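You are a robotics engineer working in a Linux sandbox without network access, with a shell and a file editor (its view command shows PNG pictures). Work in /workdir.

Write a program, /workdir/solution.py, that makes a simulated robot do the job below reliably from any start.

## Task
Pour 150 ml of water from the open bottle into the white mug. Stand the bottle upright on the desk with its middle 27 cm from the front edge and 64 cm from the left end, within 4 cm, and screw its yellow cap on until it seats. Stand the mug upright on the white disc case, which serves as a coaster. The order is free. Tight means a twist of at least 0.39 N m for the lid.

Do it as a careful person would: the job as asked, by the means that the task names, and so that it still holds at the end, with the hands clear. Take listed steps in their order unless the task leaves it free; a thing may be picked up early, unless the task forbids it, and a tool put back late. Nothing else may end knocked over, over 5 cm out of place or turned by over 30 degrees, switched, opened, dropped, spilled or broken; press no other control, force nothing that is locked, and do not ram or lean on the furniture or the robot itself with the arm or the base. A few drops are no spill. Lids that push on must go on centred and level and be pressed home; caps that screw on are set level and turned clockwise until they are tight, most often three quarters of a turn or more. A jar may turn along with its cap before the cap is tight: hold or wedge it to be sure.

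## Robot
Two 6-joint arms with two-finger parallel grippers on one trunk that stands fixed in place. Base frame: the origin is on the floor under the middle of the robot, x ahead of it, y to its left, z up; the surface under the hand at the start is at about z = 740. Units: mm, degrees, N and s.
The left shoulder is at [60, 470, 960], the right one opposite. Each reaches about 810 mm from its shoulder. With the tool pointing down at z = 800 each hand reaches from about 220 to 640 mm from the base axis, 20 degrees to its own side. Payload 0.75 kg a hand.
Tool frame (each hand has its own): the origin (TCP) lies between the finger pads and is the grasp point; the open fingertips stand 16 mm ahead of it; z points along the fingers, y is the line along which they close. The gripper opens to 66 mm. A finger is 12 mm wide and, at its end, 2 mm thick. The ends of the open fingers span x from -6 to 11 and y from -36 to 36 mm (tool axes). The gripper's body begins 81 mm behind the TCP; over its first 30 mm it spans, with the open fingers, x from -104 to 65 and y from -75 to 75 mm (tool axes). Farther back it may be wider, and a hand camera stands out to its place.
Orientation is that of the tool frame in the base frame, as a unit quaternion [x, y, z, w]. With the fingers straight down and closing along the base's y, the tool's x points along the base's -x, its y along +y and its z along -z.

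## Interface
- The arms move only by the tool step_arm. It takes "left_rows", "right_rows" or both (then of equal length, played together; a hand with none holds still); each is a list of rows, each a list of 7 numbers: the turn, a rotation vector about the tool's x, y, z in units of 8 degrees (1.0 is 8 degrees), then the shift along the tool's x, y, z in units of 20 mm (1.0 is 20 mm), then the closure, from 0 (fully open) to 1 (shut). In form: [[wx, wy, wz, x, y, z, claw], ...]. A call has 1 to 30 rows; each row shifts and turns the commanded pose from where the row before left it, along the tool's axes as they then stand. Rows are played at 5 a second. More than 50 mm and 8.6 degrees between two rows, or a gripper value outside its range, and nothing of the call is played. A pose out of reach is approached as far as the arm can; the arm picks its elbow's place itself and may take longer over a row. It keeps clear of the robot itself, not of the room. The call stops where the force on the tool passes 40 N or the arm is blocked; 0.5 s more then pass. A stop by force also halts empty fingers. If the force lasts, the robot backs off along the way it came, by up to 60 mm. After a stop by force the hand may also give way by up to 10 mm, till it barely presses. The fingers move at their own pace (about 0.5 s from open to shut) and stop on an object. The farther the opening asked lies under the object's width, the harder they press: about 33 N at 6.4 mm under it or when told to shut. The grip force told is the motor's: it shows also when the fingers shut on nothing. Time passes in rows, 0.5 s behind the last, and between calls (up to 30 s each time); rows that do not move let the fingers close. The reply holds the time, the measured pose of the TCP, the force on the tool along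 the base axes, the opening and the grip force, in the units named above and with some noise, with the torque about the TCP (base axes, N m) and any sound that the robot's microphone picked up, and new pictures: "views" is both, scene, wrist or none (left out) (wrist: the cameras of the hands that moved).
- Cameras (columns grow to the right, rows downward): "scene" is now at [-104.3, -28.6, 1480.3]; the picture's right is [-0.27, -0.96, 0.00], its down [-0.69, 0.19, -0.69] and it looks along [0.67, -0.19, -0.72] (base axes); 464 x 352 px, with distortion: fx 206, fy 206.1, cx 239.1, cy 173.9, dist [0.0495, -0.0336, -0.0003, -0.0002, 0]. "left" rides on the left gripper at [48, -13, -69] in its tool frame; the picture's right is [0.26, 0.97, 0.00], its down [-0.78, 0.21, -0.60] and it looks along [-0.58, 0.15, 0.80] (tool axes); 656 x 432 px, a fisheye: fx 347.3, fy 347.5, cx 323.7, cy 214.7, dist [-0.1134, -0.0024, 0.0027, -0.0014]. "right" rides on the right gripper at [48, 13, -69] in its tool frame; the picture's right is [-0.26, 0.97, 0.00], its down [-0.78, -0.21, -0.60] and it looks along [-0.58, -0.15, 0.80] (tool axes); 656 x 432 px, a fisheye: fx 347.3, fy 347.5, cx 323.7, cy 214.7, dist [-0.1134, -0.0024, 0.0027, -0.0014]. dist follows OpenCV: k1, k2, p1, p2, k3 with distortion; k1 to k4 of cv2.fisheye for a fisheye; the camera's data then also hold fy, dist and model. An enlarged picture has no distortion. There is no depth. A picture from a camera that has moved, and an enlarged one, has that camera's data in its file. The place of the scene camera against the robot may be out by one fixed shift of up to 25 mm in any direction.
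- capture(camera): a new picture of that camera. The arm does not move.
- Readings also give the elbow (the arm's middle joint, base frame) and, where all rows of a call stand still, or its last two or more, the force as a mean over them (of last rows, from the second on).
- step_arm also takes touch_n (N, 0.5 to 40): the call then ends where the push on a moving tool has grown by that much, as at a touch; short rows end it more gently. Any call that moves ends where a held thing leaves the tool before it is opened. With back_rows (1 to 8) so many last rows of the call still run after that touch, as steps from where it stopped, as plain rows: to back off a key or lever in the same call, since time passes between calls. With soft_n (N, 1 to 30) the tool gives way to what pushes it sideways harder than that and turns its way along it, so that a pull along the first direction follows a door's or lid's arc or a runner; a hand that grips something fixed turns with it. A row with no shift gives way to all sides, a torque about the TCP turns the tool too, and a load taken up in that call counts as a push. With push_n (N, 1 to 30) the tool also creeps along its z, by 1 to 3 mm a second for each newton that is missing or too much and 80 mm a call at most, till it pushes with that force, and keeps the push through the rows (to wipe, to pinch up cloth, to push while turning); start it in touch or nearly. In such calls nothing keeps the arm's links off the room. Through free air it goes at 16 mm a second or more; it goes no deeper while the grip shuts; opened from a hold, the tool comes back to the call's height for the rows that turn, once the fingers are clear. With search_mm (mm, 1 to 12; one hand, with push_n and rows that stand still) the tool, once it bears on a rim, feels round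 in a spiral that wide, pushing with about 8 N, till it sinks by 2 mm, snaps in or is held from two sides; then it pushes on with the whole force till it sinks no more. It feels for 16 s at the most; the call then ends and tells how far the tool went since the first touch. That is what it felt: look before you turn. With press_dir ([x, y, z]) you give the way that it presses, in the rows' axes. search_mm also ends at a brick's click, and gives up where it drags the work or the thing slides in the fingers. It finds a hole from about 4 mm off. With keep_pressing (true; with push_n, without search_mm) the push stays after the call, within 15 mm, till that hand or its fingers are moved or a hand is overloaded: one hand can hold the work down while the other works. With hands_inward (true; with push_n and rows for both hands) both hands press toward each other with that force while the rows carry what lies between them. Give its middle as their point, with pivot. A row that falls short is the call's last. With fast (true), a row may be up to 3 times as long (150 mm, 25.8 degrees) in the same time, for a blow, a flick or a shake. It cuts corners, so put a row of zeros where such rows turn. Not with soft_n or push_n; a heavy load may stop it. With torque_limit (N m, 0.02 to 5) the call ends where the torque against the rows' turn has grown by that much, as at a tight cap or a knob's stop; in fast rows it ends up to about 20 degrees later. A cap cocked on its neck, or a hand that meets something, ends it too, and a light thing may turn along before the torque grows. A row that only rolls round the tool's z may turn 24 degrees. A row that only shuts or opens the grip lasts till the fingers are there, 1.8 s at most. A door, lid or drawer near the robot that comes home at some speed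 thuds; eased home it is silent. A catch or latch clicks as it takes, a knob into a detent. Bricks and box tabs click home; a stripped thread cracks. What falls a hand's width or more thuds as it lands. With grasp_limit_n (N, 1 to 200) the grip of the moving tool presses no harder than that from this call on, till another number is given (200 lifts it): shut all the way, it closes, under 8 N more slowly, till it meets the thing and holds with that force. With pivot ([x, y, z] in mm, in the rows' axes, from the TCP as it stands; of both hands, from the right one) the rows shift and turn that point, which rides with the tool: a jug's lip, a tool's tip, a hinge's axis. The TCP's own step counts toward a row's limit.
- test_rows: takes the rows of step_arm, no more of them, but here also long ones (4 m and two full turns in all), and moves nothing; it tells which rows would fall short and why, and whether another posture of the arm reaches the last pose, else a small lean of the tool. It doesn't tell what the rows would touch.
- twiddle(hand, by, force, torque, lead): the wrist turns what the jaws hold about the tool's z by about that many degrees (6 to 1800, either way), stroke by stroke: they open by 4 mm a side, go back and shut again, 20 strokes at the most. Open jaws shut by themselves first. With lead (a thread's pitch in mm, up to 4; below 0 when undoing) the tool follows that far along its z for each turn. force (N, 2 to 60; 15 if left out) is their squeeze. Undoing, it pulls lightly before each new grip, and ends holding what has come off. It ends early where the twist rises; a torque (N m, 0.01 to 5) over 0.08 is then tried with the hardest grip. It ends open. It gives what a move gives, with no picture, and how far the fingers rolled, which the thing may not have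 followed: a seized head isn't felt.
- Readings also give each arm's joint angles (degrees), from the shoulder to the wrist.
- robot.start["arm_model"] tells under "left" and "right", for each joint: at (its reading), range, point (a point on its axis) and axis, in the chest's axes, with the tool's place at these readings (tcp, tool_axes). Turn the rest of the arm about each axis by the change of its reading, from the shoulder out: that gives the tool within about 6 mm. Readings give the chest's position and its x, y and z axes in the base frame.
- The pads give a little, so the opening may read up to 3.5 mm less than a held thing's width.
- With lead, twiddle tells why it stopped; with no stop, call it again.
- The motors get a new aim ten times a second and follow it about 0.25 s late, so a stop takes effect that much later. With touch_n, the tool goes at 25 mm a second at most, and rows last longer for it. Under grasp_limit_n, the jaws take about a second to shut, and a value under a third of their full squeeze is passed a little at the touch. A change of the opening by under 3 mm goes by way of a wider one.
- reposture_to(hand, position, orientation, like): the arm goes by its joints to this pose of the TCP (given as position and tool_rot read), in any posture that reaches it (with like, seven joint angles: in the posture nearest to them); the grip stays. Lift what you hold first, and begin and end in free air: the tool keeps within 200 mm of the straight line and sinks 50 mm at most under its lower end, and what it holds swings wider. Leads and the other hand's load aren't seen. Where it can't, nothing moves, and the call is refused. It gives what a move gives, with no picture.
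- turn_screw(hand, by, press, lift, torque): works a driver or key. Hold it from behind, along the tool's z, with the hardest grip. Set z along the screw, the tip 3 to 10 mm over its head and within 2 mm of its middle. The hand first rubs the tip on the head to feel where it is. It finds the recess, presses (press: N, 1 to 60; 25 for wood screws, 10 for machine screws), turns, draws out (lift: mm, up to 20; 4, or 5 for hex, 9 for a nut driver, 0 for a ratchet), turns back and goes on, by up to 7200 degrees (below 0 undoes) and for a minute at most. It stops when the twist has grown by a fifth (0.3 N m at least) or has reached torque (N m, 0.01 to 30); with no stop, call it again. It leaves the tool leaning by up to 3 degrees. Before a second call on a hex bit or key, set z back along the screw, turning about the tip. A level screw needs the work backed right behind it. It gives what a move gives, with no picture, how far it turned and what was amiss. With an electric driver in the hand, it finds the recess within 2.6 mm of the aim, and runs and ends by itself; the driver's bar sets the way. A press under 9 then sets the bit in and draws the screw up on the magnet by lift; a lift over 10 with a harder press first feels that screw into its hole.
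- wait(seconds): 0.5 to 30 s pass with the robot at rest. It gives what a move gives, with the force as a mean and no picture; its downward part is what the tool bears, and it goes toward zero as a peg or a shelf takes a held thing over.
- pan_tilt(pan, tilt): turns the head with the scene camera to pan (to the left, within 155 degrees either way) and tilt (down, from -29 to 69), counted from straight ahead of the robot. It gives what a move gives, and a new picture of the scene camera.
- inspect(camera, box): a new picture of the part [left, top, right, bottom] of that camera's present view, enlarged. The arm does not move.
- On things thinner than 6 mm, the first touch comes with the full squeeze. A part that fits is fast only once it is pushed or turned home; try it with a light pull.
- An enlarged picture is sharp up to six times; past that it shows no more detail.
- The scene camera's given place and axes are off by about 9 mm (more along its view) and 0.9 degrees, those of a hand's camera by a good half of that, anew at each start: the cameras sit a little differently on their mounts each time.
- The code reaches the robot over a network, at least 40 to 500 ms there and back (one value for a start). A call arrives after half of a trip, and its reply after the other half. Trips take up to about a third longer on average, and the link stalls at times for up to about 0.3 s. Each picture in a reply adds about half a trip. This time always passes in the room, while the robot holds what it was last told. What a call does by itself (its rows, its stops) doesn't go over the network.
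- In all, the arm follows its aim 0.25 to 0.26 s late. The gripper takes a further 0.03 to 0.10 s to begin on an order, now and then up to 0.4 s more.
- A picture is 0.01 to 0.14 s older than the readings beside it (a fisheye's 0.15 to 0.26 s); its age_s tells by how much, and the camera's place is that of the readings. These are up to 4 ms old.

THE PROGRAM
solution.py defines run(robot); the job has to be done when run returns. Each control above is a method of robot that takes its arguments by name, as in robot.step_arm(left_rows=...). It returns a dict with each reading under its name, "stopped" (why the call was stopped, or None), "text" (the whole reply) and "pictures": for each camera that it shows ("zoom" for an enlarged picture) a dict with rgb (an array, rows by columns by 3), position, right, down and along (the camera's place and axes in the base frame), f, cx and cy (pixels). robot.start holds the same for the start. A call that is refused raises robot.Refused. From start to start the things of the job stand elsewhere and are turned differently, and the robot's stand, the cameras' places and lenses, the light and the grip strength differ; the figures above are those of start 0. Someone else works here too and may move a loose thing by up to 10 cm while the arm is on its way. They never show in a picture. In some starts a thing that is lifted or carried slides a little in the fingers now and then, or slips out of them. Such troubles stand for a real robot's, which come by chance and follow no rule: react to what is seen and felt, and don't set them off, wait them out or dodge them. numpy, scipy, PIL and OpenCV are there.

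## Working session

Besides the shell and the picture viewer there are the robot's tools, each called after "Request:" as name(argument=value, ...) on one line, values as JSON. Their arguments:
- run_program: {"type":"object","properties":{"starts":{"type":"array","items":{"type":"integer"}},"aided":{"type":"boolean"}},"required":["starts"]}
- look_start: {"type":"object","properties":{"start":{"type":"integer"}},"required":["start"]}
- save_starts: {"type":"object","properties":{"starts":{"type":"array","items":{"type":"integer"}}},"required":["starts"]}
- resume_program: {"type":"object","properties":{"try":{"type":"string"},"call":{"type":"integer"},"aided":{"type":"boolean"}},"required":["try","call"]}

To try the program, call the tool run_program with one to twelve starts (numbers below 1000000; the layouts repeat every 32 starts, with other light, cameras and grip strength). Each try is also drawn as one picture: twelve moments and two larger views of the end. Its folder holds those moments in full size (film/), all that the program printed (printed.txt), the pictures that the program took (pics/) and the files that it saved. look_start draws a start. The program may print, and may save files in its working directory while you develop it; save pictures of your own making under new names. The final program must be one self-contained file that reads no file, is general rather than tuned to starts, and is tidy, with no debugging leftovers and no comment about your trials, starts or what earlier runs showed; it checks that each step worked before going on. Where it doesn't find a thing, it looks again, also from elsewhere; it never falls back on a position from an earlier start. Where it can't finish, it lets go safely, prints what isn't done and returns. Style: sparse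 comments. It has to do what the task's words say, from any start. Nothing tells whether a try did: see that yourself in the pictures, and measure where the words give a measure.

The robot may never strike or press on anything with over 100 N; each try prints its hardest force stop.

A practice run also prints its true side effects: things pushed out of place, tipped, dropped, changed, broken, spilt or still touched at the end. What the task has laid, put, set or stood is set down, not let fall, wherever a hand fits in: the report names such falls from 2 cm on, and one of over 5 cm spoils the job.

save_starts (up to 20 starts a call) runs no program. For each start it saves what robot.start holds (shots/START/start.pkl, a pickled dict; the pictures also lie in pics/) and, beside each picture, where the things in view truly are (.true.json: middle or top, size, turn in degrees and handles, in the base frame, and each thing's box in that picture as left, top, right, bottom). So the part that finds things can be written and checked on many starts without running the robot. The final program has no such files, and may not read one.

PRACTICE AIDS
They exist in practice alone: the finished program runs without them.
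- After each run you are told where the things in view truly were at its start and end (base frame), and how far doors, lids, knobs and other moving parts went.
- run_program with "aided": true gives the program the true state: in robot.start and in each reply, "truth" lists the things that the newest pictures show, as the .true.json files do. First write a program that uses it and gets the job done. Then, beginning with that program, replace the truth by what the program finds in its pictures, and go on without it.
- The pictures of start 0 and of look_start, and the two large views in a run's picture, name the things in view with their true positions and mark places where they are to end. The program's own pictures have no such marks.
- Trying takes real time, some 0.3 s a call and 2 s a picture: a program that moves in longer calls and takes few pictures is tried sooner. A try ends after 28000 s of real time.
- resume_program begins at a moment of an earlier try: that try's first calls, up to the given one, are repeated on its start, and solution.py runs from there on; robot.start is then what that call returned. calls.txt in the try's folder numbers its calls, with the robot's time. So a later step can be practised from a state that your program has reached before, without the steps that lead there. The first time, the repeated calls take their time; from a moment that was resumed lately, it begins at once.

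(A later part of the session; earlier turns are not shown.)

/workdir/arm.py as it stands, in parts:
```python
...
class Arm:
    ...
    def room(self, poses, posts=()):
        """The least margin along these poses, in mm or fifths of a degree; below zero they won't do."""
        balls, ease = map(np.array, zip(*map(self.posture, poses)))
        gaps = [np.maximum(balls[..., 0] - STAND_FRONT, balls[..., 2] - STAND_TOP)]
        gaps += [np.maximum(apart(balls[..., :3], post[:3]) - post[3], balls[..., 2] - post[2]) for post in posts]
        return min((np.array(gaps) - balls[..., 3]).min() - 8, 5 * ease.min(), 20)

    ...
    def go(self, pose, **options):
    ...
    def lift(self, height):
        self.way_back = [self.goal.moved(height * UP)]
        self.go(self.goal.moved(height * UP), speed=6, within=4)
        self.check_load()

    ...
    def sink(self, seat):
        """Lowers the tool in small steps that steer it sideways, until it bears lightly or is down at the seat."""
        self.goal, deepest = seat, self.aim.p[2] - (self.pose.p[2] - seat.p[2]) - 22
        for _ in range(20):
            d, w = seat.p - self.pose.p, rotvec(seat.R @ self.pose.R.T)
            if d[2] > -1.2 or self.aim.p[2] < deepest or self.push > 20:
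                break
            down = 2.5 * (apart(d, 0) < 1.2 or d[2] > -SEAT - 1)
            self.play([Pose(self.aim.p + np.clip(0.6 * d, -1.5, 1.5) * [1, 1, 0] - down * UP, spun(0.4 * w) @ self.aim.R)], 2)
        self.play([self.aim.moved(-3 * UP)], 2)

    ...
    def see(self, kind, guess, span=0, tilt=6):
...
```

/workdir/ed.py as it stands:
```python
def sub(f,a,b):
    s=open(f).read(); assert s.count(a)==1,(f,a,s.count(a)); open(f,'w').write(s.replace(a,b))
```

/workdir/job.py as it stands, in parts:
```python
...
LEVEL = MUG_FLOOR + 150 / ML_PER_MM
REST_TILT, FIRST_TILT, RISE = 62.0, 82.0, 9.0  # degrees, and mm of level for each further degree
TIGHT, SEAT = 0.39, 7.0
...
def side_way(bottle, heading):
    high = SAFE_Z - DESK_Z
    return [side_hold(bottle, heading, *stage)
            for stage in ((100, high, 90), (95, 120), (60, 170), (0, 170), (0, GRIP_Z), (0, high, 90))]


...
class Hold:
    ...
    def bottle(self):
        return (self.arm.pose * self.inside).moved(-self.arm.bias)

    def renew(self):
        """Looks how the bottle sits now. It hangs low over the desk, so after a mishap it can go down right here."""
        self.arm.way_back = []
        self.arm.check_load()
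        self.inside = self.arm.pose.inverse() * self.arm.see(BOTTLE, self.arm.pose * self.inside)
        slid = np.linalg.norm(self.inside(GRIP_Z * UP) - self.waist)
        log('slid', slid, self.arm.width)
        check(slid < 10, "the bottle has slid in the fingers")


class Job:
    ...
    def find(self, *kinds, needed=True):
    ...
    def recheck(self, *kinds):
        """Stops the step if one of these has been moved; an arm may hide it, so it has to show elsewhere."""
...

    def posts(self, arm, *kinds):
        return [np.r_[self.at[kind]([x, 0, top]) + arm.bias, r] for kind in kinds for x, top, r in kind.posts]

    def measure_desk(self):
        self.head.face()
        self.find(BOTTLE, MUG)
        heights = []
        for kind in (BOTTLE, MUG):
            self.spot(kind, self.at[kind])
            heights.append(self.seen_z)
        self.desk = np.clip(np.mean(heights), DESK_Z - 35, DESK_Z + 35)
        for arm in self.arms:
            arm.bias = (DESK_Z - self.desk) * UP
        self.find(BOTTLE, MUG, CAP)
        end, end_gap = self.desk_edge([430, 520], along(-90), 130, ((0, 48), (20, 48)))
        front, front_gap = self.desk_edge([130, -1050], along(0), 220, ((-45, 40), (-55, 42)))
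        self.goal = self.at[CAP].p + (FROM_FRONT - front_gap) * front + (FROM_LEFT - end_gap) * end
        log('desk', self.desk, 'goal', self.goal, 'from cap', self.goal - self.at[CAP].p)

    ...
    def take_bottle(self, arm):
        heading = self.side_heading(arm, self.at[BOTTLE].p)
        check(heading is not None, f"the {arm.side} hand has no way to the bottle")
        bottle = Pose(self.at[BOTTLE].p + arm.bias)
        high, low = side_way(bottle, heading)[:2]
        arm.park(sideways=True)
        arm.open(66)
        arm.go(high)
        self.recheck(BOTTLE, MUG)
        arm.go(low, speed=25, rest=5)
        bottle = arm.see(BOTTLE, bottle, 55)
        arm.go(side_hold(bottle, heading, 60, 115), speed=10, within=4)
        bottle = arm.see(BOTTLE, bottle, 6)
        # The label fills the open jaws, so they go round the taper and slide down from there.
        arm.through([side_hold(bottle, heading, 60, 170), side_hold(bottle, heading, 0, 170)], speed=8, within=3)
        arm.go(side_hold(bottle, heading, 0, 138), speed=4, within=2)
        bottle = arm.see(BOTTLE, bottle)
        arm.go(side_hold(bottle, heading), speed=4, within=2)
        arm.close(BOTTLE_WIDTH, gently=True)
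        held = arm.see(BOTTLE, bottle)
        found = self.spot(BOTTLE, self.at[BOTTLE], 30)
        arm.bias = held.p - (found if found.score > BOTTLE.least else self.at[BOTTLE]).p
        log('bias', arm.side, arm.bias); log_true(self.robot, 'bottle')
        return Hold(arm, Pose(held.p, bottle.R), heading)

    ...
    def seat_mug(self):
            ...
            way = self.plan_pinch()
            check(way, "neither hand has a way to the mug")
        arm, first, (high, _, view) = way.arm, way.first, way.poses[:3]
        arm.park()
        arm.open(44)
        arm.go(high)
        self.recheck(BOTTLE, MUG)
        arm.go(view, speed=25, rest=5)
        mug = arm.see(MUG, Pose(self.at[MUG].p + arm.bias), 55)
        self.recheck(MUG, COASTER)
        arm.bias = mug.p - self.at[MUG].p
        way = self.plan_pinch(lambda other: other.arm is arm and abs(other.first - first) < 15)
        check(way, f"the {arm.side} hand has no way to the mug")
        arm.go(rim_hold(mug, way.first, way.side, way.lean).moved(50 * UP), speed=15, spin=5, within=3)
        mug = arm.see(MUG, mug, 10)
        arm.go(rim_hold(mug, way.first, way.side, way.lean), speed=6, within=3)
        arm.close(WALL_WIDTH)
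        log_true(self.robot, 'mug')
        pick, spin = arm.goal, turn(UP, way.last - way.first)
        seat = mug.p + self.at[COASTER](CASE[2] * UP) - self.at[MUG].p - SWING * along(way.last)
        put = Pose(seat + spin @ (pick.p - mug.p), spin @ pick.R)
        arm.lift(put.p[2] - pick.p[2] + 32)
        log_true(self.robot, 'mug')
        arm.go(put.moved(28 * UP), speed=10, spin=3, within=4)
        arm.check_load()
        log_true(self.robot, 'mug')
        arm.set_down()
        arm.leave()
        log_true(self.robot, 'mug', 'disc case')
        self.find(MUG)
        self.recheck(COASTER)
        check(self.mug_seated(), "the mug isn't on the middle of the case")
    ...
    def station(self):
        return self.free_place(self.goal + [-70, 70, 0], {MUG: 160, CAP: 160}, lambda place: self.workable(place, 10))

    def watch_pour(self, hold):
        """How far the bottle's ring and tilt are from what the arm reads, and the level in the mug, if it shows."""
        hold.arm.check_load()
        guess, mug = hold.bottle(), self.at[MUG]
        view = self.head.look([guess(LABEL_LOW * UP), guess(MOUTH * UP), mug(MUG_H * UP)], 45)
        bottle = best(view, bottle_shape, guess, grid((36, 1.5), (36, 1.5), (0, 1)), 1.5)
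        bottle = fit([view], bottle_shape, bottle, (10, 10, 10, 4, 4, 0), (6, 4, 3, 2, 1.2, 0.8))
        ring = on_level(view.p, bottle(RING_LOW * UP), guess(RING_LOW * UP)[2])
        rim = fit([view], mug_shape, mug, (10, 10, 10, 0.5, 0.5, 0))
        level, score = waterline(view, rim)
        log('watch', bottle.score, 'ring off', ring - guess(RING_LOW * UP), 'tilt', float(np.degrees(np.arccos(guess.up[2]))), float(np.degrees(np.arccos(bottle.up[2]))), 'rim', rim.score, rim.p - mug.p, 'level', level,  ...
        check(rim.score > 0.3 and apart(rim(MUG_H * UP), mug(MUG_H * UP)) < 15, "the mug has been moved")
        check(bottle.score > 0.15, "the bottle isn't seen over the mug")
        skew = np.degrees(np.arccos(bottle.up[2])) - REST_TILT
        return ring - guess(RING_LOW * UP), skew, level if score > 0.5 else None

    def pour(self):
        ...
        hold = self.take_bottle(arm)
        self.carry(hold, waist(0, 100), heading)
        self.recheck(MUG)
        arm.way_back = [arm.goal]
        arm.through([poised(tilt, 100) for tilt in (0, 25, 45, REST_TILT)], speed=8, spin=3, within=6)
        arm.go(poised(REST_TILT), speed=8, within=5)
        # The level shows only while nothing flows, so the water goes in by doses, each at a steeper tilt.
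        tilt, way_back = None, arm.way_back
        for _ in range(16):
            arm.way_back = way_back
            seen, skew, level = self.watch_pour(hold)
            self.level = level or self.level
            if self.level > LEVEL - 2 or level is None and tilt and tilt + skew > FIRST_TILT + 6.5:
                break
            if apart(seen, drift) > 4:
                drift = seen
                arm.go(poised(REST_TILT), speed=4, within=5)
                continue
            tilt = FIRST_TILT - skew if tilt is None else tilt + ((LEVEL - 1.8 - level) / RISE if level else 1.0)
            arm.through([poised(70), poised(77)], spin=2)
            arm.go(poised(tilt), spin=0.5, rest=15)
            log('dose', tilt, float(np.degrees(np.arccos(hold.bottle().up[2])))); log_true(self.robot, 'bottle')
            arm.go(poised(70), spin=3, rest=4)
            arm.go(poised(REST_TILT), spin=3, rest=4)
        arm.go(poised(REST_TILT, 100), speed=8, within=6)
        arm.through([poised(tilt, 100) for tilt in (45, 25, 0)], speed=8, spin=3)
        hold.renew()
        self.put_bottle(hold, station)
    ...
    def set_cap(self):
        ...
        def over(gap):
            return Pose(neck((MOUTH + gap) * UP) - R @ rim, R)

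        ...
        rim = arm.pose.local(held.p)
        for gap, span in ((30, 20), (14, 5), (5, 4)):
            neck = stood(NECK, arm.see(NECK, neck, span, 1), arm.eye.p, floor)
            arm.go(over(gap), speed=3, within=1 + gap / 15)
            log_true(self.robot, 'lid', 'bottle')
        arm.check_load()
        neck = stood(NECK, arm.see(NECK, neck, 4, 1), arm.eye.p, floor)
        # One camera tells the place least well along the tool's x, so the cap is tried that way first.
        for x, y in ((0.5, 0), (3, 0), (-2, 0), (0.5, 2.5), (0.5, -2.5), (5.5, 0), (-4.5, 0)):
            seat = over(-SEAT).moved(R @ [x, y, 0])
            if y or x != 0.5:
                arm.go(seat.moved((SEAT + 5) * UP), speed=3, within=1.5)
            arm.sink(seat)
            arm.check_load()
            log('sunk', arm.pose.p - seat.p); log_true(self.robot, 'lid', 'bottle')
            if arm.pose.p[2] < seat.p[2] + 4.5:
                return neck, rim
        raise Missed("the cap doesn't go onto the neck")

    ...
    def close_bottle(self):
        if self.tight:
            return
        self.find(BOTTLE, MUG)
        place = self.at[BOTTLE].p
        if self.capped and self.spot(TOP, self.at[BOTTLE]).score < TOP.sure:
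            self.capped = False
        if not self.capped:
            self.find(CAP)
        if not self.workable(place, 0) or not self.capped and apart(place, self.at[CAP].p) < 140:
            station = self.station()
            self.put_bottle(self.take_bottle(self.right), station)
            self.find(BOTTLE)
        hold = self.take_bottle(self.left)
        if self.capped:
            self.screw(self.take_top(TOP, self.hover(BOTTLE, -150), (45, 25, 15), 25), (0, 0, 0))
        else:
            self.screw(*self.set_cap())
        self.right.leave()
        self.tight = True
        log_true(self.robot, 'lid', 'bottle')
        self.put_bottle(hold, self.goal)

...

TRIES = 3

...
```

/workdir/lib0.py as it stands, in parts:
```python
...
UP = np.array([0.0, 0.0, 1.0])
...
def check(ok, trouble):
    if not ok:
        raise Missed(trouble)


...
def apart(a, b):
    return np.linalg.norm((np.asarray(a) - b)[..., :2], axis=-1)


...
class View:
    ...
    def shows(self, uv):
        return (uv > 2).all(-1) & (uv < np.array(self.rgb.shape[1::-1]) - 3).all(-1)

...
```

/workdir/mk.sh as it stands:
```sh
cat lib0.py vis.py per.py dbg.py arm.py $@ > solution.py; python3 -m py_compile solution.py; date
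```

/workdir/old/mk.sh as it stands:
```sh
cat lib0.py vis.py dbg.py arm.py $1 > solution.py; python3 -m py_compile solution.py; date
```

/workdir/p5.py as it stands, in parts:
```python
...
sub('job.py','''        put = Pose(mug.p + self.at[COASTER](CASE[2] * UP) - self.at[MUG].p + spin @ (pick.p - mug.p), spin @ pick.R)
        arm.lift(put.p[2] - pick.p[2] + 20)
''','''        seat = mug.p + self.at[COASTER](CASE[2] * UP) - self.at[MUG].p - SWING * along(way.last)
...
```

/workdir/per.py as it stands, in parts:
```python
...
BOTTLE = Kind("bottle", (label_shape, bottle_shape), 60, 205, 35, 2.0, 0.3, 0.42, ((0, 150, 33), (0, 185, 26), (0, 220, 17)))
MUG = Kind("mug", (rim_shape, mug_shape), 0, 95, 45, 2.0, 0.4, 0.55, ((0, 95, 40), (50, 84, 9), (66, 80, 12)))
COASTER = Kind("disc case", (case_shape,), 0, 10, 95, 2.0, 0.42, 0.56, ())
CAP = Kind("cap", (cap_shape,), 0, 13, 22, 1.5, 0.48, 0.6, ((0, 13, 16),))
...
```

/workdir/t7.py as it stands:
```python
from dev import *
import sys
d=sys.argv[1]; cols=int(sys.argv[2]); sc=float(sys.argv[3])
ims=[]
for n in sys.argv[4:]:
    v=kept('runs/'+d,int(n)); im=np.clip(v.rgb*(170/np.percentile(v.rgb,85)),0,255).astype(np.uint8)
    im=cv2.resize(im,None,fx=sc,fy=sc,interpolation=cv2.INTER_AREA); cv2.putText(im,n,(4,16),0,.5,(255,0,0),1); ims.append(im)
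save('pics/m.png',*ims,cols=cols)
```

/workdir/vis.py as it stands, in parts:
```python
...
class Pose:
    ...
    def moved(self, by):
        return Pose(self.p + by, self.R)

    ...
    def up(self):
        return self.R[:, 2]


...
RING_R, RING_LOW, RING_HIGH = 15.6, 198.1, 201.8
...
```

```bash
cd /workdir && python3 lg.py 025_start10 '===== close_bottle' 26 m; grep -h "^place\|^bias\|^cap rooms" runs/025_*/log.txt | tr '\n' ';' | sed 's/  */ /g' | cut -c1-3500; cat t30.py
```

```text
===== close_bottle
 spot bottle [254 -5.4 744] 0.4 v71
 spot bottle [634 -105 740] 0.12 v72
 spot bottle [628 -38.8 740] 0.18 v73
 spot mug [540 54.5 739] 0.89 v74
 spot cap [311 -157 720] 0.78 v76
L222 [516 406 1060] err [2.9 -0.4 -13] [0.2 1.9 -0] F [12 -0 -2] q [8 -2 136 0 -42 0] w 65.9 
L223 [286 91.2 1062] err [-0.2 2.7 -5.1] [1 0.7 0.9] F [-11 7 0] q [36 3 128 -69 -66 46] w 65.9 
 spot bottle [254 -5.4 743] 0.41 v77
 spot bottle [254 -5.6 745] 0.39 v79
 spot bottle [273 -6.3 755] 0.19 v80
 spot bottle [387 -129 737] 0.06 v81
 spot mug [538 54 741] 0.92 v82
L230 [286 85.8 867] err [-1.7 5 -6.5] [0.8 0.7 0.2] F [-6 6 8] q [37 32 129 -63 -70 17] w 65.9 
 cands 55 [55.1 55.8 56.4 31.8 20.7 16.2 56.8 13.6 25.8 17.4 17 15]
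 see bottle [237 -4.2 736] [-5.7 0.6] 0.57 in tool [-97.3 -59.9 82.4] v83
L232 [231 56.4 853] err [2.6 1.3 -2.8] [0.2 0.3 0.2] F [5 -3 4] q [49 34 133 -48 -70 5] w 65.9 
 cands 6 [59.4 24.8]
 see bottle [238 -10.3 743] [-5.6 0.9] 0.59 in tool [-108 0.3 47.9] v84
L235 [221 -8.1 914] err [0.6 1.2 -3.9] [0.6 0.3 0.3] F [-4 10 6] q [58 25 125 -44 -57 15] w 65.9 
L236 [224 -8.6 883] err [-0.1 0.1 -3.1] [0.5 0.1 0.3] F [-5 8 7] q [58 31 124 -43 -60 12] w 65.9 
 cands 0 [60.6]
 see bottle [249 -11.5 743] [-9.3 1.3] 0.61 in tool [-66.2 -2.6 -12.3] v85
L238 [232 -9.7 844] err [-3.9 0.1 2.5] [0.6 1 -0] F [-7 6 6] q [57 38 122 -42 -64 5] w 65.9 left hand out of reach, approached as far as the arm can: row 10 (row 10: the 
MISSED the left arm stopped: left hand out of reach, approached as far as the arm can
 TRUE bottle [263, -1, 846] 97 0 [740, 953]
place [331.9 -68. 734.9] [-70. 90. 0.];bias right [-2. 22.1 5.3];bias left [-25. 13.3 3.5];cap rooms -150 [20. 20. 20. 20. 12. 20. 20. 20. 20. 20.];place [387.4 -78.3 736. ] [0. 0. 0.];bias right [32. -6.9 5.1];place [257.4 1.7 736. ] [-130. 80. 0.];bias right [30.6 -7. 5.4];place [ 226.8 -158.3 750.4] [-150. -20. 0.];bias right [ 2.3 28.2 -11.5];place [306.8 -48.3 750.4] [-70. 90. 0.];bias right [ -0.5 19.1 -10.6];bias left [ 25.7 19.7 -21.3];cap rooms -150 [10. 7. 20. 20. 14. 20. 20. 20. 20. 20.];place [300.4 -3.8 735.2] [-90. 90. 0.];bias right [ 14.2 -33. 4.6];bias left [ 2. -28.3 -1.9];cap rooms -150 [20. 20. 20. 18. 18. 20. 20. 20. 20. 20.];place [ 384.4 -190.2 756.5] [0. 0. 0.];bias right [ 3.8 16.9 -18.5];place [327.6 -20.4 744.6] [-80. 90. 0.];bias right [ -3.4 -13. -8.3];bias left [-0.4 -6.9 2.2];cap rooms -150 [20 20 20 20 20 20 20 20 20 20];place [ 423.5 -177.9 737.6] [0. 0. 0.];bias right [8. 9.9 1.8];place [353.5 -87.9 737.6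] [-70. 90. 0.];bias right [7.1 8.2 1.1];bias left [21.3 2.7 7.4];cap rooms -150 [20 20 20 20 20 20 20 20 20 20];place [251. 12.4 742.2] [-110. 90. 0.];bias right [29.5 -1.7 -3.5];bias left [ 31.3 -5.2 -10.4];cap rooms -150 [20 20 20 20 20 20 20 20 20 20];place [ 379.2 -105.3 759.8] [0. 0. 0.];bias right [ -8.5 -0.8 -13.5];place [309.2 -15.3 759.8] [-70. 90. 0.];bias right [-13. -4.2 -15.9];place [309.2 -15.3 759.8] [-70. 90. 0.];bias right [ -7.8 0.8 -15.6];bias left [ 17. -20.1 -21.5];cap rooms -90 [ 6. 1. 17. 20. 20. 20. 20. 20. 20. 20.];place [ 395.6 -170.9 739.2] [0. 0. 0.];bias right [12.9 -4.8 -2.4];place [325.6 -80.9 739.2] [-70. 90. 0.];bias right [12.2 -4.7 -2.2];bias left [-13.6 -3.2 -5.8];cap rooms -150 [20 20 20 20 20 20 20 20 20 20];place [312.8 -35.8 764.4] [-70. 90. 0.];bias right [ 43.7 -6. -16.3];bias left [ 18.9 -1.1 -12.5];cap rooms -150 [20 20 20 20 20 20 20 20 20 20];place [ 400.7 -196.4 748.9] [0. 0. 0.];bias right [ 2.7 14.6 -0.5];place [ 330.7 -106.4 748.9] [-70. 90. 0.];bias right [ 6.9 13.5 -2.2];bias left [-10.3 11.6 -5.1];cap rooms -150 [20 20 20 20 20 20 20 20 20 20];
src=open('t16.py').read()
src=src.replace("st=j.station();","st=j.station(); mug=j.at[MUG].p; hd=bearing(mug-[-104,0,0])+18; A=j.right; o+=pr(j,A,j.side_heading(A,j.at[BOTTLE].p),j.at[BOTTLE].p,mug,hd);")
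src=src.replace("for s in range(32):","""def pr(j,L,h0,p,mug,hd):
    b=Pose(p+err); L.pose=side_hold(b,h0); hold=Hold(L,b,h0)
    w=lambda t,back: mug+np.interp(t,[62,70],[128,119])*along(hd-90)-back*along(hd)
    pts=route(np.array([*p[:2],865]),w(0,100),mug); hs=np.linspace(h0,hd,len(pts))
    r=[L.room([hold.tool(q,a)],j.posts(L,MUG)) for q,a in zip(pts,hs)]
    r2=[L.room([hold.tool(w(t,b)+127*UP,hd,-t)],j.posts(L,MUG)) for t,b in ((0,100),(25,100),(45,100),(62,100),(62,0),(70,0),(86,0))]
    return f'carry {min(r):.0f} pour {np.round(r2).astype(int)} r {apart(w(80,0),L.shoulder):.0f} | '
for s in range(32):""")
exec(src)
```

```bash
cd /workdir && grep -h "out of reach" runs/025_start10/log.txt | head -3 | cut -c150-500; grep -n "close_bottle" -A60 runs/025_start10/log.txt | grep -n "TRUE bottle" | head; cat t16.py; python3 t7.py 025_start10 3 0.6 71 83 85
```

```text
ut of reach, approached as far as the arm can: row 10 (row 10: the arm would meet the robot's body; short by 4.0 mm and 0.0 degrees)

of reach, approached as far as the arm can: row 7 (row 7: the arm would meet the robot's body; short by 4.0 mm and 0.0 degrees)
import sys,time,pickle,json
exec(''.join(open(f).read() for f in ('lib0.py','vis.py','per.py','dbg.py','arm.py','job.py')))
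def log(*a): pass
class R: pass
err=np.array([*map(float,sys.argv[1:3]),0]) if len(sys.argv)>2 else np.zeros(3)
for s in range(32):
    r=R(); r.start=pickle.load(open(f'shots/{s}/start.pkl','rb'))
    T={}
    for c in ['scene','left','right']:
        for t in json.load(open(f'shots/{s}/pics/000_{c}.true.json'))['things']: T[t['name']]=t
    j=Job(r); C=np.array(T['sealed white disc case']['centre'])-5*UP; off=C-[540,0,740]
    for a in j.arms: a.bias=err
    m=T['mug']; z=lambda p: np.array([p[0],p[1],740.])
    j.at={COASTER:Pose(C),MUG:Pose(z(m['centre']-19*along(m['yaw'])),turn(UP,m['yaw'])),BOTTLE:Pose(z(T['water bottle']['centre'])),CAP:Pose(off+[310,-200,740])}
    j.goal=off+[390,-120,740]; t0=time.time()
    f=lambda p: p and (p.arm.side[0],round(p.room),round(p.first-p.arm.radial(j.at[MUG].p+err)),round(p.last-p.arm.radial(C+err)),p.side,p.lean)
    h=lambda a,p,*k: (lambda x: x if x is None else round(x-a.radial(p+err)))(j.side_heading(a,p,*k))
    o=f'{s} {off[:2].astype(int)} '
    try:
        p=j.plan_pinch()
        if not p:
            ways=j.pinches()[:40]
            pl=j.free_place(j.goal,{MUG:175,COASTER:175,CAP:85},lambda q: any(j.pinch_room(w,q)>0.7*w.room for w in ways)); o+=f'clear h {h(j.right,j.at[BOTTLE].p)} to {(pl-j.goal)[:2]} '; j.at[BOTTLE]=Pose(pl); p=j.plan_pinch()
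        o+=f'{f(p)} '
        if p: j.at[MUG]=Pose(C+10*UP,turn(UP,m['yaw']+p.last-p.first))
        st=j.station(); o+=f'h {h(j.right,j.at[BOTTLE].p)} st {(st-j.goal)[:2]} {h(j.right,st)} {h(j.left,st)} G {h(j.left,j.goal,slice(4,5))} {h(j.left,j.goal)} d {apart(st,j.right.shoulder):.0f} {time.time()-t0:.1f}s'
    except Missed as e: o+=str(e)
    print(o)
```

View /workdir/pics/m.png

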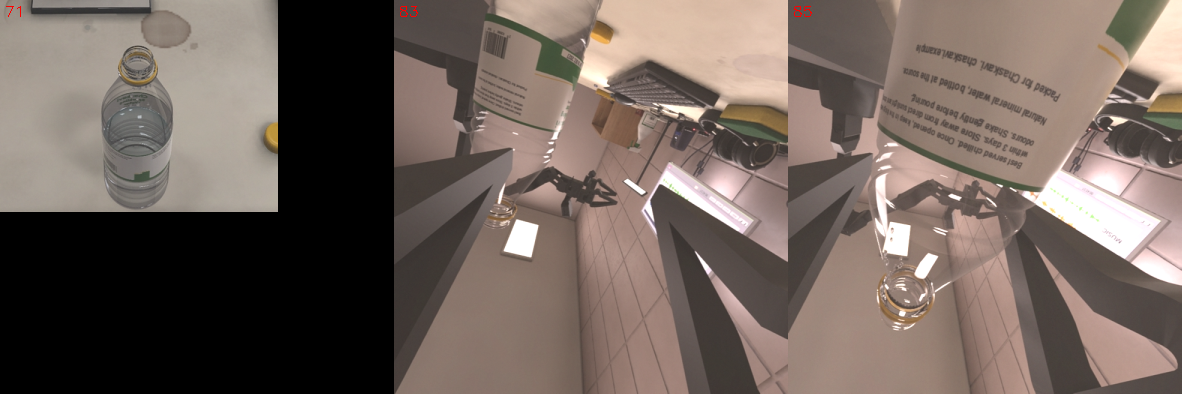

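```bash
cd /workdir && cat > p9.py <<'EOF'
from ed import sub
J='job.py'
sub(J,"REST_TILT, FIRST_TILT, RISE = 62.0, 82.0, 9.0  # degrees, and mm of level for each further degree",
"REST_TILT, FIRST_TILT, LAST_TILT = 62.0, 80.5, 92.0\nRISE = 9.0  # mm of level for each further degree of tilt, at the most")
sub(J,'check(slid < 10,','check(slid < 13,')
sub(J,'''    def posts(self, arm, *kinds):''','''    def sight(self, arm, kind):
        """Finds the thing with the hand's camera, and from that how the arm's readings lie against the scene camera."""
        found = arm.see(kind, Pose(self.at[kind].p + arm.bias), 55)
        self.recheck(kind)
        arm.bias = found.p - self.at[kind].p
        return found

    def posts(self, arm, *kinds):''')
sub(J,'''        bottle = Pose(self.at[BOTTLE].p + arm.bias)
        high, low = side_way(bottle, heading)[:2]
''','''        high, low = side_way(Pose(self.at[BOTTLE].p + arm.bias), heading)[:2]
''')
sub(J,'''        bottle = arm.see(BOTTLE, bottle, 55)
''','''        bottle = self.sight(arm, BOTTLE)
        check(arm.room(side_way(Pose(bottle.p), heading), self.posts(arm, MUG)) > -8, f"the {arm.side} hand lacks room")
''')
sub(J,'''        mug = arm.see(MUG, Pose(self.at[MUG].p + arm.bias), 55)
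        self.recheck(MUG, COASTER)
        arm.bias = mug.p - self.at[MUG].p
''','''        mug = self.sight(arm, MUG)
        self.recheck(COASTER)
''')
sub(J,"arm.lift(put.p[2] - pick.p[2] + 32)","arm.lift(put.p[2] - pick.p[2] + 20)")
sub(J,"arm.go(put.moved(28 * UP), speed=10","arm.go(put.moved(18 * UP), speed=10")
sub(J,"{MUG: 160, CAP: 160}","{MUG: 160, CAP: 145}")
sub(J,"apart(place, self.at[CAP].p) < 140","apart(place, self.at[CAP].p) < 125")
sub(J,'''"""How far the bottle's ring and tilt are from what the arm reads, and the level in the mug, if it shows."""''',
'''"""How far the bottle's ring is from where the arm has it, and the level in the mug, if it shows."""''')
sub(J,'''        skew = np.degrees(np.arccos(bottle.up[2])) - REST_TILT
        return ring - guess(RING_LOW * UP), skew, level if score > 0.5 else None
''','''        return ring - guess(RING_LOW * UP), level if score > 0.5 else None
''')
sub(J,'''            seen, skew, level = self.watch_pour(hold)
            self.level = level or self.level
            if self.level > LEVEL - 2 or level is None and tilt and tilt + skew > FIRST_TILT + 6.5:
                break
''','''            seen, level = self.watch_pour(hold)
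            check(level or not self.level, "the water's level no longer shows")
            rose, self.level = (level or 0) - self.level, level or 0
            if self.level > LEVEL - 2 or tilt and tilt > LAST_TILT:
                break
''')
sub(J,'''            tilt = FIRST_TILT - skew if tilt is None else tilt + ((LEVEL - 1.8 - level) / RISE if level else 1.0)
''','''            step = max((LEVEL - 1.5 - level) / RISE, 0.5 * (rose < 0.5)) if level else 1.5
            tilt = tilt + step if tilt else FIRST_TILT
''')
sub(J,"        for _ in range(16):\n            arm.way_back = way_back","        for _ in range(20):\n            arm.way_back = way_back")
sub(J,'''        self.find(BOTTLE, MUG, CAP)
        station, arm, mug =''','''        self.find(BOTTLE, MUG, CAP)
        station, arm, mug =''')
sub(J,'''        for x, y in ((0.5, 0), (3, 0), (-2, 0), (0.5, 2.5), (0.5, -2.5), (5.5, 0), (-4.5, 0)):
            seat = over(-SEAT).moved(R @ [x, y, 0])
            if y or x != 0.5:
''','''        for again, (x, y) in enumerate(((0.5, 0), (3, 0), (-2, 0), (0.5, 2.5), (0.5, -2.5), (5.5, 0), (-4.5, 0))):
            seat = over(-SEAT).moved(R @ [x, y, 0])
            if again:
''')
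sub(J,"TRIES = 3","TRIES = 4")
EOF
python3 p9.py && sh mk.sh job.py && python3 t16.py | cut -c1-150
```

```text
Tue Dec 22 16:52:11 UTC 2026
0 [0 0] ('l', 12, -10, -15, -1, 30) h 40 st [-70.  70.] 30 -20 G 0 0 d 494 1.1s
1 [ 50 -50] clear h 20 to [-100.   40.] ('r', 15, 30, 0, -1, 44) h 40 st [-70.  70.] 40 -10 G 0 10 d 483 3.2s
2 [0 0] ('l', 13, -10, -15, -1, 30) h 30 st [-70.  70.] 30 -20 G 0 0 d 494 1.2s
3 [ 50 -50] ('r', 10, -20, 0, 1, 37) h 10 st [-70.  70.] 40 -10 G 0 10 d 483 0.9s
4 [0 0] clear h 30 to [0. 0.] ('l', 20, -20, 0, 1, 37) h 40 st [-70.  70.] 30 -20 G 0 0 d 494 2.5s
5 [ 0 50] clear h 10 to [0. 0.] ('l', 20, 0, -15, -1, 22) h 30 st [-100.   70.] 30 -30 G 0 -10 d 523 2.6s
6 [ 0 50] clear h 10 to [0. 0.] ('l', 13, 0, 0, 1, 22) h 30 st [-100.   70.] 30 -30 G 0 -10 d 523 2.6s
7 [ 0 50] ('l', 14, 0, 0, -1, 22) h 20 st [-100.   70.] 30 -30 G 0 -10 d 523 1.2s
8 [0 0] ('l', 20, -20, 0, 1, 37) h 40 st [-70.  70.] 30 -20 G 0 0 d 494 1.1s
9 [  0 -50] clear h 30 to [0. 0.] ('r', 13, -10, 0, 1, 30) h 40 st [-70.  70.] 40 -20 G 0 -10 d 452 2.5s
10 [ 0 50] clear h 10 to [0. 0.] ('l', 20, 0, -15, -1, 22) h 30 st [-100.   70.] 30 -30 G 0 -10 d 523 2.4s
11 [0 0] ('l', 20, -30, 0, 1, 37) h 30 st [-70.  70.] 30 -20 G 0 0 d 494 1.1s
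12 [0 0] clear h 20 to [0. 0.] ('l', 20, -20, 0, 1, 37) h 40 st [-70.  70.] 30 -20 G 0 0 d 494 2.5s
13 [0 0] clear h 10 to [0. 0.] ('l', 16, -60, 0, 1, 37) h 40 st [-70.  70.] 30 -20 G 0 0 d 494 2.3s
14 [  0 -50] clear h 30 to [0. 0.] ('l', 18, -30, -15, -1, 44) h 40 st [-70.  70.] 40 -20 G 0 -10 d 452 2.4s
15 [0 0] ('l', 13, 0, -15, -1, 30) h 30 st [-70.  70.] 30 -20 G 0 0 d 494 1.0s
16 [0 0] ('l', 20, 30, 0, -1, 37) h 30 st [-70.  70.] 30 -20 G 0 0 d 494 1.1s
17 [0 0] clear h 20 to [0. 0.] ('l', 20, 20, 0, -1, 37) h 40 st [-70.  70.] 30 -20 G 0 0 d 494 2.3s
18 [0 0] ('l', 12, 0, -15, -1, 30) h 40 st [-70.  70.] 30 -20 G 0 0 d 494 1.1s
19 [0 0] clear h 30 to [0. 0.] ('l', 13, -30, -15, -1, 30) h 40 st [-70.  70.] 30 -20 G 0 0 d 494 2.4s
20 [ 0 50] ('l', 14, -30, 0, -1, 22) h 20 st [-100.   70.] 30 -30 G 0 -10 d 523 1.2s
21 [  0 -50] clear h 30 to [0. 0.] ('r', 14, -10, 0, 1, 22) h 40 st [-70.  70.] 40 -20 G 0 -10 d 452 2.5s
22 [0 0] ('l', 12, 30, 15, 1, 30) h 30 st [-70.  70.] 30 -20 G 0 0 d 494 1.1s
23 [0 0] ('l', 20, -60, 0, 1, 37) h 20 st [-70.  70.] 30 -20 G 0 0 d 494 1.0s
24 [0 0] clear h 20 to [0. 0.] ('l', 20, -20, 0, 1, 37) h 40 st [-70.  70.] 30 -20 G 0 0 d 494 2.2s
25 [  0 -50] ('r', 19, -30, 0, 1, 30) h 30 st [-70.  70.] 40 -20 G 0 -10 d 452 1.1s
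26 [  0 -50] ('r', 20, 0, -15, 1, 30) h 40 st [-70.  70.] 40 -20 G 0 -10 d 452 1.1s
27 [ 50 -50] clear h 20 to [0. 0.] ('r', 8, 0, -15, -1, 30) h 40 st [-70.  70.] 40 -10 G 0 10 d 483 1.9s
28 [  0 -50] clear h 30 to [0. 0.] ('l', 18, -50, 15, 1, 44) h 40 st [-70.  70.] 40 -20 G 0 -10 d 452 2.5s
29 [ 0 50] ('l', 20, 0, 15, 1, 22) h 0 st [-100.   70.] 30 -30 G 0 -10 d 523 1.2s
30 [0 0] clear h 20 to [0. 0.] ('l', 20, -20, 0, 1, 37) h 40 st [-70.  70.] 30 -20 G 0 0 d 494 2.3s
31 [  0 -50] clear h 30 to [0. 0.] ('l', 20, -60, -15, -1, 50) h 40 st [-70.  70.] 40 -20 G 0 -10 d 452 2.4s
```

Request:
run_program(starts=[32,37,38,39,41,42,45,46,52,53,60,61], aided=true)

```text
start 32: the program ran to its end; ended at 225 s after 160 calls; force stops 0; side effects: mug tipped; picture: runs/026_start32/film.png
truly, at the start (base frame, mm): water bottle middle [433.0, -159.0, 846.0], turned 131.0 degrees; mug middle [398.0, 68.0, 787.0], turned 169.0 degrees; left desk end top [465.0, -105.0, 740.0], turned -90.0 degrees; sealed white disc case middle [540.0, 0.0, 745.0], turned -90.0 degrees; lid middle [310.0, -200.0, 746.0], turned -90.0 degrees
truly, at the end (base frame, mm): water bottle middle [433.0, -159.0, 846.0], turned 131.0 degrees; mug middle [346.0, -39.0, 771.0], turned 112.0 degrees; left desk end top [465.0, -105.0, 740.0], turned -90.0 degrees; sealed white disc case middle [543.0, -1.0, 745.0], turned -90.0 degrees; keyboard middle [465.0, -450.0, 753.0], turned -88.0 degrees; microfibre cloth middle [601.0, 329.0, 743.0], its own corners [[424.0, 487.0, 743.0], [445.0, 164.0, 744.0], [767.0, 178.0, 743.0], [747.0, 500.0, 745.0]], 100% lying open; lid middle [310.0, -200.0, 746.0], turned -90.0 degrees
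truly, parts that move: monitor turns from 0 (shut) to -8 (open) degrees: 0 at the start, 0 to 0 on the way, 0 at the end
seat_mug: the left arm stopped: stopped in row 12 (left hand): the held thing left the tool; the commanded pose is now the measured one
seat_mug: the right hand's camera lost sight of the mug
seat_mug: there is no free place for the bottle
seat_mug: the right hand's camera lost sight of the mug
Not done: standing the mug on the case; pouring the water; screwing the cap on; checking the mug; standing the bottle in its place

start 37: the program ran to its end; ended at 528 s after 354 calls; force stops 0; side effects: none; picture: runs/026_start37/film.png
truly, at the start (base frame, mm): water bottle middle [408.0, -1.0, 846.0], turned 90.0 degrees; mug middle [375.0, 134.0, 787.0], turned -85.0 degrees; left desk end top [465.0, -55.0, 740.0], turned -90.0 degrees; sealed white disc case middle [540.0, 50.0, 745.0], turned -90.0 degrees; lid middle [310.0, -150.0, 746.0], turned -90.0 degrees; sponge middle [588.0, -160.0, 756.0]; keyboard middle [465.0, -400.0, 753.0], turned -88.0 degrees
truly, at the end (base frame, mm): water bottle middle [404.0, -91.0, 846.0], turned 133.0 degrees; mug middle [553.0, 25.0, 798.0], turned -55.0 degrees; left desk end top [465.0, -55.0, 740.0], turned -90.0 degrees; sealed white disc case middle [542.0, 48.0, 745.0], turned -90.0 degrees; microfibre cloth middle [601.0, 379.0, 743.0], its own corners [[424.0, 537.0, 743.0], [445.0, 214.0, 744.0], [767.0, 228.0, 743.0], [747.0, 550.0, 745.0]], 100% lying open; keyboard middle [465.0, -400.0, 753.0], turned -88.0 degrees; lid middle [404.0, -91.0, 950.0], turned 62.0 degrees
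truly, parts that move: monitor turns from 0 (shut) to -8 (open) degrees: 0 at the start, 0 to 0 on the way, 0 at the end; first amplifier level knob turns from 0 (shut) to 270 (open) degrees: 25 at the start, 25 to 25 on the way, 25 at the end; second amplifier level knob turns from 0 (shut) to 270 (open) degrees: 50 at the start, 50 to 50 on the way, 50 at the end
Done, with about 153 ml in the mug.

start 38: the program ran to its end; ended at 658 s after 370 calls; force stops 0; side effects: none; picture: runs/026_start38/film.png
truly, at the start (base frame, mm): water bottle middle [394.0, 19.0, 846.0], turned 153.0 degrees; mug middle [394.0, 136.0, 787.0], turned 95.0 degrees; left desk end top [465.0, -55.0, 740.0], turned -90.0 degrees; sealed white disc case middle [540.0, 50.0, 745.0], turned -90.0 degrees; lid middle [310.0, -150.0, 746.0], turned -90.0 degrees; sponge middle [588.0, -160.0, 756.0]; keyboard middle [465.0, -400.0, 753.0], turned -88.0 degrees
truly, at the end (base frame, mm): water bottle middle [397.0, -85.0, 846.0], turned 156.0 degrees; mug middle [539.0, 65.0, 798.0], turned 103.0 degrees; left desk end top [465.0, -55.0, 740.0], turned -90.0 degrees; sealed white disc case middle [541.0, 49.0, 745.0], turned -90.0 degrees; microfibre cloth middle [601.0, 379.0, 743.0], its own corners [[424.0, 537.0, 743.0], [445.0, 214.0, 744.0], [767.0, 228.0, 743.0], [747.0, 550.0, 745.0]], 100% lying open; keyboard middle [465.0, -400.0, 753.0], turned -88.0 degrees; lid middle [397.0, -85.0, 950.0], turned 62.0 degrees
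truly, parts that move: monitor turns from 0 (shut) to -8 (open) degrees: 0 at the start, 0 to 0 on the way, 0 at the end
Done, with about 150 ml in the mug.

start 39: the program ran to its end; ended at 490 s after 361 calls; force stops 0; side effects: none; picture: runs/026_start39/film.png
truly, at the start (base frame, mm): water bottle middle [454.0, -103.0, 846.0], turned -57.0 degrees; mug middle [388.0, 96.0, 787.0], turned 177.0 degrees; left desk end top [465.0, -55.0, 740.0], turned -90.0 degrees; sealed white disc case middle [540.0, 50.0, 745.0], turned -90.0 degrees; lid middle [310.0, -150.0, 746.0], turned -90.0 degrees; sponge middle [588.0, -160.0, 756.0]; keyboard middle [465.0, -400.0, 753.0], turned -88.0 degrees
truly, at the end (base frame, mm): water bottle middle [398.0, -79.0, 846.0], turned 37.0 degrees; mug middle [525.0, 46.0, 798.0], turned -174.0 degrees; left desk end top [465.0, -55.0, 740.0], turned -90.0 degrees; sealed white disc case middle [542.0, 50.0, 745.0], turned -90.0 degrees; microfibre cloth middle [601.0, 379.0, 743.0], its own corners [[424.0, 537.0, 743.0], [445.0, 214.0, 744.0], [768.0, 228.0, 743.0], [747.0, 550.0, 745.0]], 100% lying open; keyboard middle [465.0, -400.0, 753.0], turned -88.0 degrees; lid middle [398.0, -79.0, 950.0], turned 71.0 degrees
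truly, parts that move: monitor turns from 0 (shut) to -8 (open) degrees: 0 at the start, 0 to 0 on the way, 0 at the end
Done, with about 153 ml in the mug.

start 41: the program ran to its end; ended at 603 s after 370 calls; force stops 0; side effects: none; picture: runs/026_start41/film.png
truly, at the start (base frame, mm): water bottle middle [389.0, -94.0, 846.0], turned 139.0 degrees; mug middle [392.0, 33.0, 787.0], turned 180.0 degrees; left desk end top [465.0, -155.0, 740.0], turned -90.0 degrees; sealed white disc case middle [540.0, -50.0, 745.0], turned -90.0 degrees; lid middle [310.0, -250.0, 746.0], turned -90.0 degrees
truly, at the end (base frame, mm): water bottle middle [391.0, -178.0, 846.0], turned 114.0 degrees; mug middle [536.0, -76.0, 798.0], turned -110.0 degrees; left desk end top [465.0, -155.0, 740.0], turned -90.0 degrees; sealed white disc case middle [537.0, -53.0, 745.0], turned -90.0 degrees; lid middle [391.0, -178.0, 950.0], turned 45.0 degrees; microfibre cloth middle [601.0, 279.0, 743.0], its own corners [[424.0, 437.0, 743.0], [445.0, 114.0, 744.0], [767.0, 128.0, 743.0], [747.0, 450.0, 745.0]], 100% lying open; keyboard middle [465.0, -500.0, 753.0], turned -88.0 degrees; sponge middle [588.0, -260.0, 756.0]; black headphones middle [684.0, -400.0, 783.0], turned -90.0 degrees
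truly, parts that move: monitor turns from 0 (shut) to -8 (open) degrees: 0 at the start, 0 to 0 on the way, 0 at the end
Done, with about 145 ml in the mug.

start 42: the program ran to its end; ended at 601 s after 414 calls; force stops 0; side effects: none; picture: runs/026_start42/film.png
truly, at the start (base frame, mm): water bottle middle [404.0, 18.0, 846.0], turned 87.0 degrees; mug middle [398.0, 146.0, 787.0], turned -82.0 degrees; left desk end top [465.0, -55.0, 740.0], turned -90.0 degrees; sealed white disc case middle [540.0, 50.0, 745.0], turned -90.0 degrees; lid middle [310.0, -150.0, 746.0], turned -90.0 degrees; sponge middle [588.0, -160.0, 756.0]; keyboard middle [465.0, -400.0, 753.0], turned -88.0 degrees
truly, at the end (base frame, mm): water bottle middle [407.0, -88.0, 846.0], turned 104.0 degrees; mug middle [559.0, 41.0, 798.0], turned -61.0 degrees; left desk end top [465.0, -55.0, 740.0], turned -90.0 degrees; sealed white disc case middle [543.0, 48.0, 745.0], turned -90.0 degrees; microfibre cloth middle [601.0, 379.0, 743.0], its own corners [[424.0, 537.0, 743.0], [445.0, 214.0, 744.0], [767.0, 228.0, 743.0], [747.0, 550.0, 745.0]], 100% lying open; keyboard middle [465.0, -400.0, 753.0], turned -88.0 degrees; lid middle [407.0, -88.0, 950.0], turned 57.0 degrees
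truly, parts that move: monitor turns from 0 (shut) to -8 (open) degrees: 0 at the start, 0 to 0 on the way, 0 at the end
Done, with about 153 ml in the mug.

start 45: the program ran to its end; ended at 485 s after 352 calls; force stops 0; side effects: none; picture: runs/026_start45/film.png
truly, at the start (base frame, mm): water bottle middle [420.0, -29.0, 846.0], turned 150.0 degrees; mug middle [404.0, 76.0, 787.0], turned -178.0 degrees; left desk end top [465.0, -105.0, 740.0], turned -90.0 degrees; sealed white disc case middle [540.0, 0.0, 745.0], turned -90.0 degrees; lid middle [310.0, -200.0, 746.0], turned -90.0 degrees
truly, at the end (base frame, mm): water bottle middle [381.0, -126.0, 846.0], turned 133.0 degrees; mug middle [534.0, -14.0, 798.0], turned -112.0 degrees; left desk end top [465.0, -105.0, 740.0], turned -90.0 degrees; sealed white disc case middle [542.0, -3.0, 745.0], turned -90.0 degrees; microfibre cloth middle [601.0, 329.0, 743.0], its own corners [[424.0, 487.0, 743.0], [445.0, 164.0, 744.0], [767.0, 178.0, 743.0], [747.0, 500.0, 745.0]], 100% lying open; keyboard middle [465.0, -450.0, 753.0], turned -88.0 degrees; lid middle [381.0, -126.0, 950.0], turned 47.0 degrees
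truly, parts that move: monitor turns from 0 (shut) to -8 (open) degrees: 0 at the start, 0 to 0 on the way, 0 at the end
Done, with about 152 ml in the mug.

start 46: the program ran to its end; ended at 497 s after 361 calls; force stops 0; side effects: none; picture: runs/026_start46/film.png
truly, at the start (base frame, mm): water bottle middle [406.0, -84.0, 846.0], turned -22.0 degrees; mug middle [414.0, 33.0, 787.0], turned -95.0 degrees; left desk end top [465.0, -155.0, 740.0], turned -90.0 degrees; sealed white disc case middle [540.0, -50.0, 745.0], turned -90.0 degrees; lid middle [310.0, -250.0, 746.0], turned -90.0 degrees; sponge middle [588.0, -260.0, 756.0]; keyboard middle [465.0, -500.0, 753.0], turned -88.0 degrees
truly, at the end (base frame, mm): water bottle middle [394.0, -171.0, 846.0], turned -29.0 degrees; mug middle [548.0, -61.0, 798.0], turned -47.0 degrees; left desk end top [465.0, -155.0, 740.0], turned -90.0 degrees; sealed white disc case middle [538.0, -49.0, 745.0], turned -90.0 degrees; lid middle [394.0, -171.0, 950.0], turned 36.0 degrees; microfibre cloth middle [601.0, 279.0, 743.0], its own corners [[424.0, 437.0, 743.0], [445.0, 114.0, 744.0], [767.0, 128.0, 743.0], [747.0, 450.0, 745.0]], 100% lying open; keyboard middle [465.0, -500.0, 753.0], turned -88.0 degrees; sponge middle [588.0, -260.0, 756.0]; black headphones middle [684.0, -400.0, 783.0], turned -90.0 degrees
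truly, parts that move: monitor turns from 0 (shut) to -8 (open) degrees: 0 at the start, 0 to 0 on the way, 0 at the end
Done, with about 147 ml in the mug.

start 52: the program ran to its end; ended at 453 s after 303 calls; force stops 0; side effects: none; picture: runs/026_start52/film.png
truly, at the start (base frame, mm): water bottle middle [453.0, -99.0, 846.0], turned -79.0 degrees; mug middle [386.0, 131.0, 787.0], turned 151.0 degrees; left desk end top [465.0, -55.0, 740.0], turned -90.0 degrees; sealed white disc case middle [540.0, 50.0, 745.0], turned -90.0 degrees; lid middle [310.0, -150.0, 746.0], turned -90.0 degrees; sponge middle [588.0, -160.0, 756.0]; keyboard middle [465.0, -400.0, 753.0], turned -88.0 degrees
truly, at the end (base frame, mm): water bottle middle [400.0, -75.0, 846.0], turned -46.0 degrees; mug middle [523.0, 52.0, 798.0], turned 176.0 degrees; left desk end top [465.0, -55.0, 740.0], turned -90.0 degrees; sealed white disc case middle [543.0, 49.0, 745.0], turned -90.0 degrees; microfibre cloth middle [601.0, 379.0, 743.0], its own corners [[424.0, 537.0, 743.0], [445.0, 214.0, 744.0], [767.0, 228.0, 743.0], [747.0, 550.0, 745.0]], 100% lying open; keyboard middle [465.0, -400.0, 753.0], turned -88.0 degrees; lid middle [400.0, -75.0, 950.0], turned 46.0 degrees
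truly, parts that move: monitor turns from 0 (shut) to -8 (open) degrees: 0 at the start, 0 to 0 on the way, 0 at the end; first amplifier level knob turns from 0 (shut) to 270 (open) degrees: 25 at the start, 25 to 25 on the way, 25 at the end; second amplifier level knob turns from 0 (shut) to 270 (open) degrees: 50 at the start, 50 to 50 on the way, 50 at the end
Done, with about 148 ml in the mug.

start 53: the program ran to its end; ended at 793 s after 460 calls; force stops 0; side effects: none; picture: runs/026_start53/film.png
truly, at the start (base frame, mm): water bottle middle [387.0, -80.0, 846.0], turned -120.0 degrees; mug middle [368.0, 20.0, 787.0], turned 179.0 degrees; left desk end top [465.0, -155.0, 740.0], turned -90.0 degrees; sealed white disc case middle [540.0, -50.0, 745.0], turned -90.0 degrees; lid middle [310.0, -250.0, 746.0], turned -90.0 degrees; sponge middle [588.0, -260.0, 756.0]; keyboard middle [465.0, -500.0, 753.0], turned -88.0 degrees
truly, at the end (base frame, mm): water bottle middle [397.0, -172.0, 846.0], turned -166.0 degrees; mug middle [524.0, -48.0, 798.0], turned 170.0 degrees; left desk end top [465.0, -155.0, 740.0], turned -90.0 degrees; sealed white disc case middle [542.0, -49.0, 745.0], turned -90.0 degrees; lid middle [397.0, -172.0, 950.0], turned 49.0 degrees; microfibre cloth middle [601.0, 279.0, 743.0], its own corners [[424.0, 437.0, 743.0], [445.0, 114.0, 744.0], [767.0, 128.0, 743.0], [747.0, 450.0, 745.0]], 100% lying open; keyboard middle [465.0, -500.0, 753.0], turned -88.0 degrees; sponge middle [588.0, -260.0, 756.0]; black headphones middle [684.0, -400.0, 783.0], turned -90.0 degrees
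truly, parts that move: monitor turns from 0 (shut) to -8 (open) degrees: 0 at the start, 0 to 0 on the way, 0 at the end
pour: the bottle has slid in the fingers
Done, with about 142 ml in the mug.

start 60: the program ran to its end; ended at 701 s after 408 calls; force stops 0; side effects: none; picture: runs/026_start60/film.png
truly, at the start (base frame, mm): water bottle middle [427.0, -123.0, 846.0], turned -95.0 degrees; mug middle [376.0, 15.0, 787.0], turned -163.0 degrees; left desk end top [465.0, -155.0, 740.0], turned -90.0 degrees; sealed white disc case middle [540.0, -50.0, 745.0], turned -90.0 degrees; lid middle [310.0, -250.0, 746.0], turned -90.0 degrees
truly, at the end (base frame, mm): water bottle middle [390.0, -178.0, 846.0], turned -111.0 degrees; mug middle [521.0, -55.0, 798.0], turned 179.0 degrees; left desk end top [465.0, -155.0, 740.0], turned -90.0 degrees; sealed white disc case middle [542.0, -50.0, 745.0], turned -90.0 degrees; lid middle [390.0, -178.0, 950.0], turned 38.0 degrees; microfibre cloth middle [601.0, 279.0, 743.0], its own corners [[424.0, 437.0, 743.0], [445.0, 114.0, 744.0], [767.0, 128.0, 743.0], [747.0, 450.0, 745.0]], 100% lying open; keyboard middle [465.0, -500.0, 753.0], turned -88.0 degrees; sponge middle [588.0, -260.0, 756.0]; black headphones middle [684.0, -400.0, 783.0], turned -90.0 degrees
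truly, parts that move: monitor turns from 0 (shut) to -8 (open) degrees: 0 at the start, 0 to 0 on the way, 0 at the end
Done, with about 143 ml in the mug.

start 61: the program ran to its end; ended at 476 s after 318 calls; force stops 0; side effects: none; picture: runs/026_start61/film.png
truly, at the start (base frame, mm): water bottle middle [497.0, -93.0, 846.0], turned 21.0 degrees; mug middle [391.0, 80.0, 787.0], turned -66.0 degrees; left desk end top [465.0, -55.0, 740.0], turned -90.0 degrees; sealed white disc case middle [540.0, 50.0, 745.0], turned -90.0 degrees; lid middle [310.0, -150.0, 746.0], turned -90.0 degrees; sponge middle [588.0, -160.0, 756.0]; keyboard middle [465.0, -400.0, 753.0], turned -88.0 degrees
truly, at the end (base frame, mm): water bottle middle [401.0, -68.0, 846.0], turned 94.0 degrees; mug middle [548.0, 43.0, 798.0], turned -63.0 degrees; left desk end top [465.0, -55.0, 740.0], turned -90.0 degrees; sealed white disc case middle [540.0, 49.0, 745.0], turned -90.0 degrees; microfibre cloth middle [601.0, 379.0, 743.0], its own corners [[424.0, 537.0, 743.0], [445.0, 214.0, 744.0], [768.0, 228.0, 743.0], [747.0, 550.0, 745.0]], 100% lying open; keyboard middle [465.0, -400.0, 753.0], turned -88.0 degrees; lid middle [401.0, -68.0, 950.0], turned 57.0 degrees
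truly, parts that move: monitor turns from 0 (shut) to -8 (open) degrees: 0 at the start, 0 to 0 on the way, 0 at the end; first amplifier level knob turns from 0 (shut) to 270 (open) degrees: 25 at the start, 25 to 25 on the way, 25 at the end; second amplifier level knob turns from 0 (shut) to 270 (open) degrees: 50 at the start, 50 to 50 on the way, 50 at the end
close_bottle: the left hand's camera lost sight of the bottle
Done, with about 152 ml in the mug.
```

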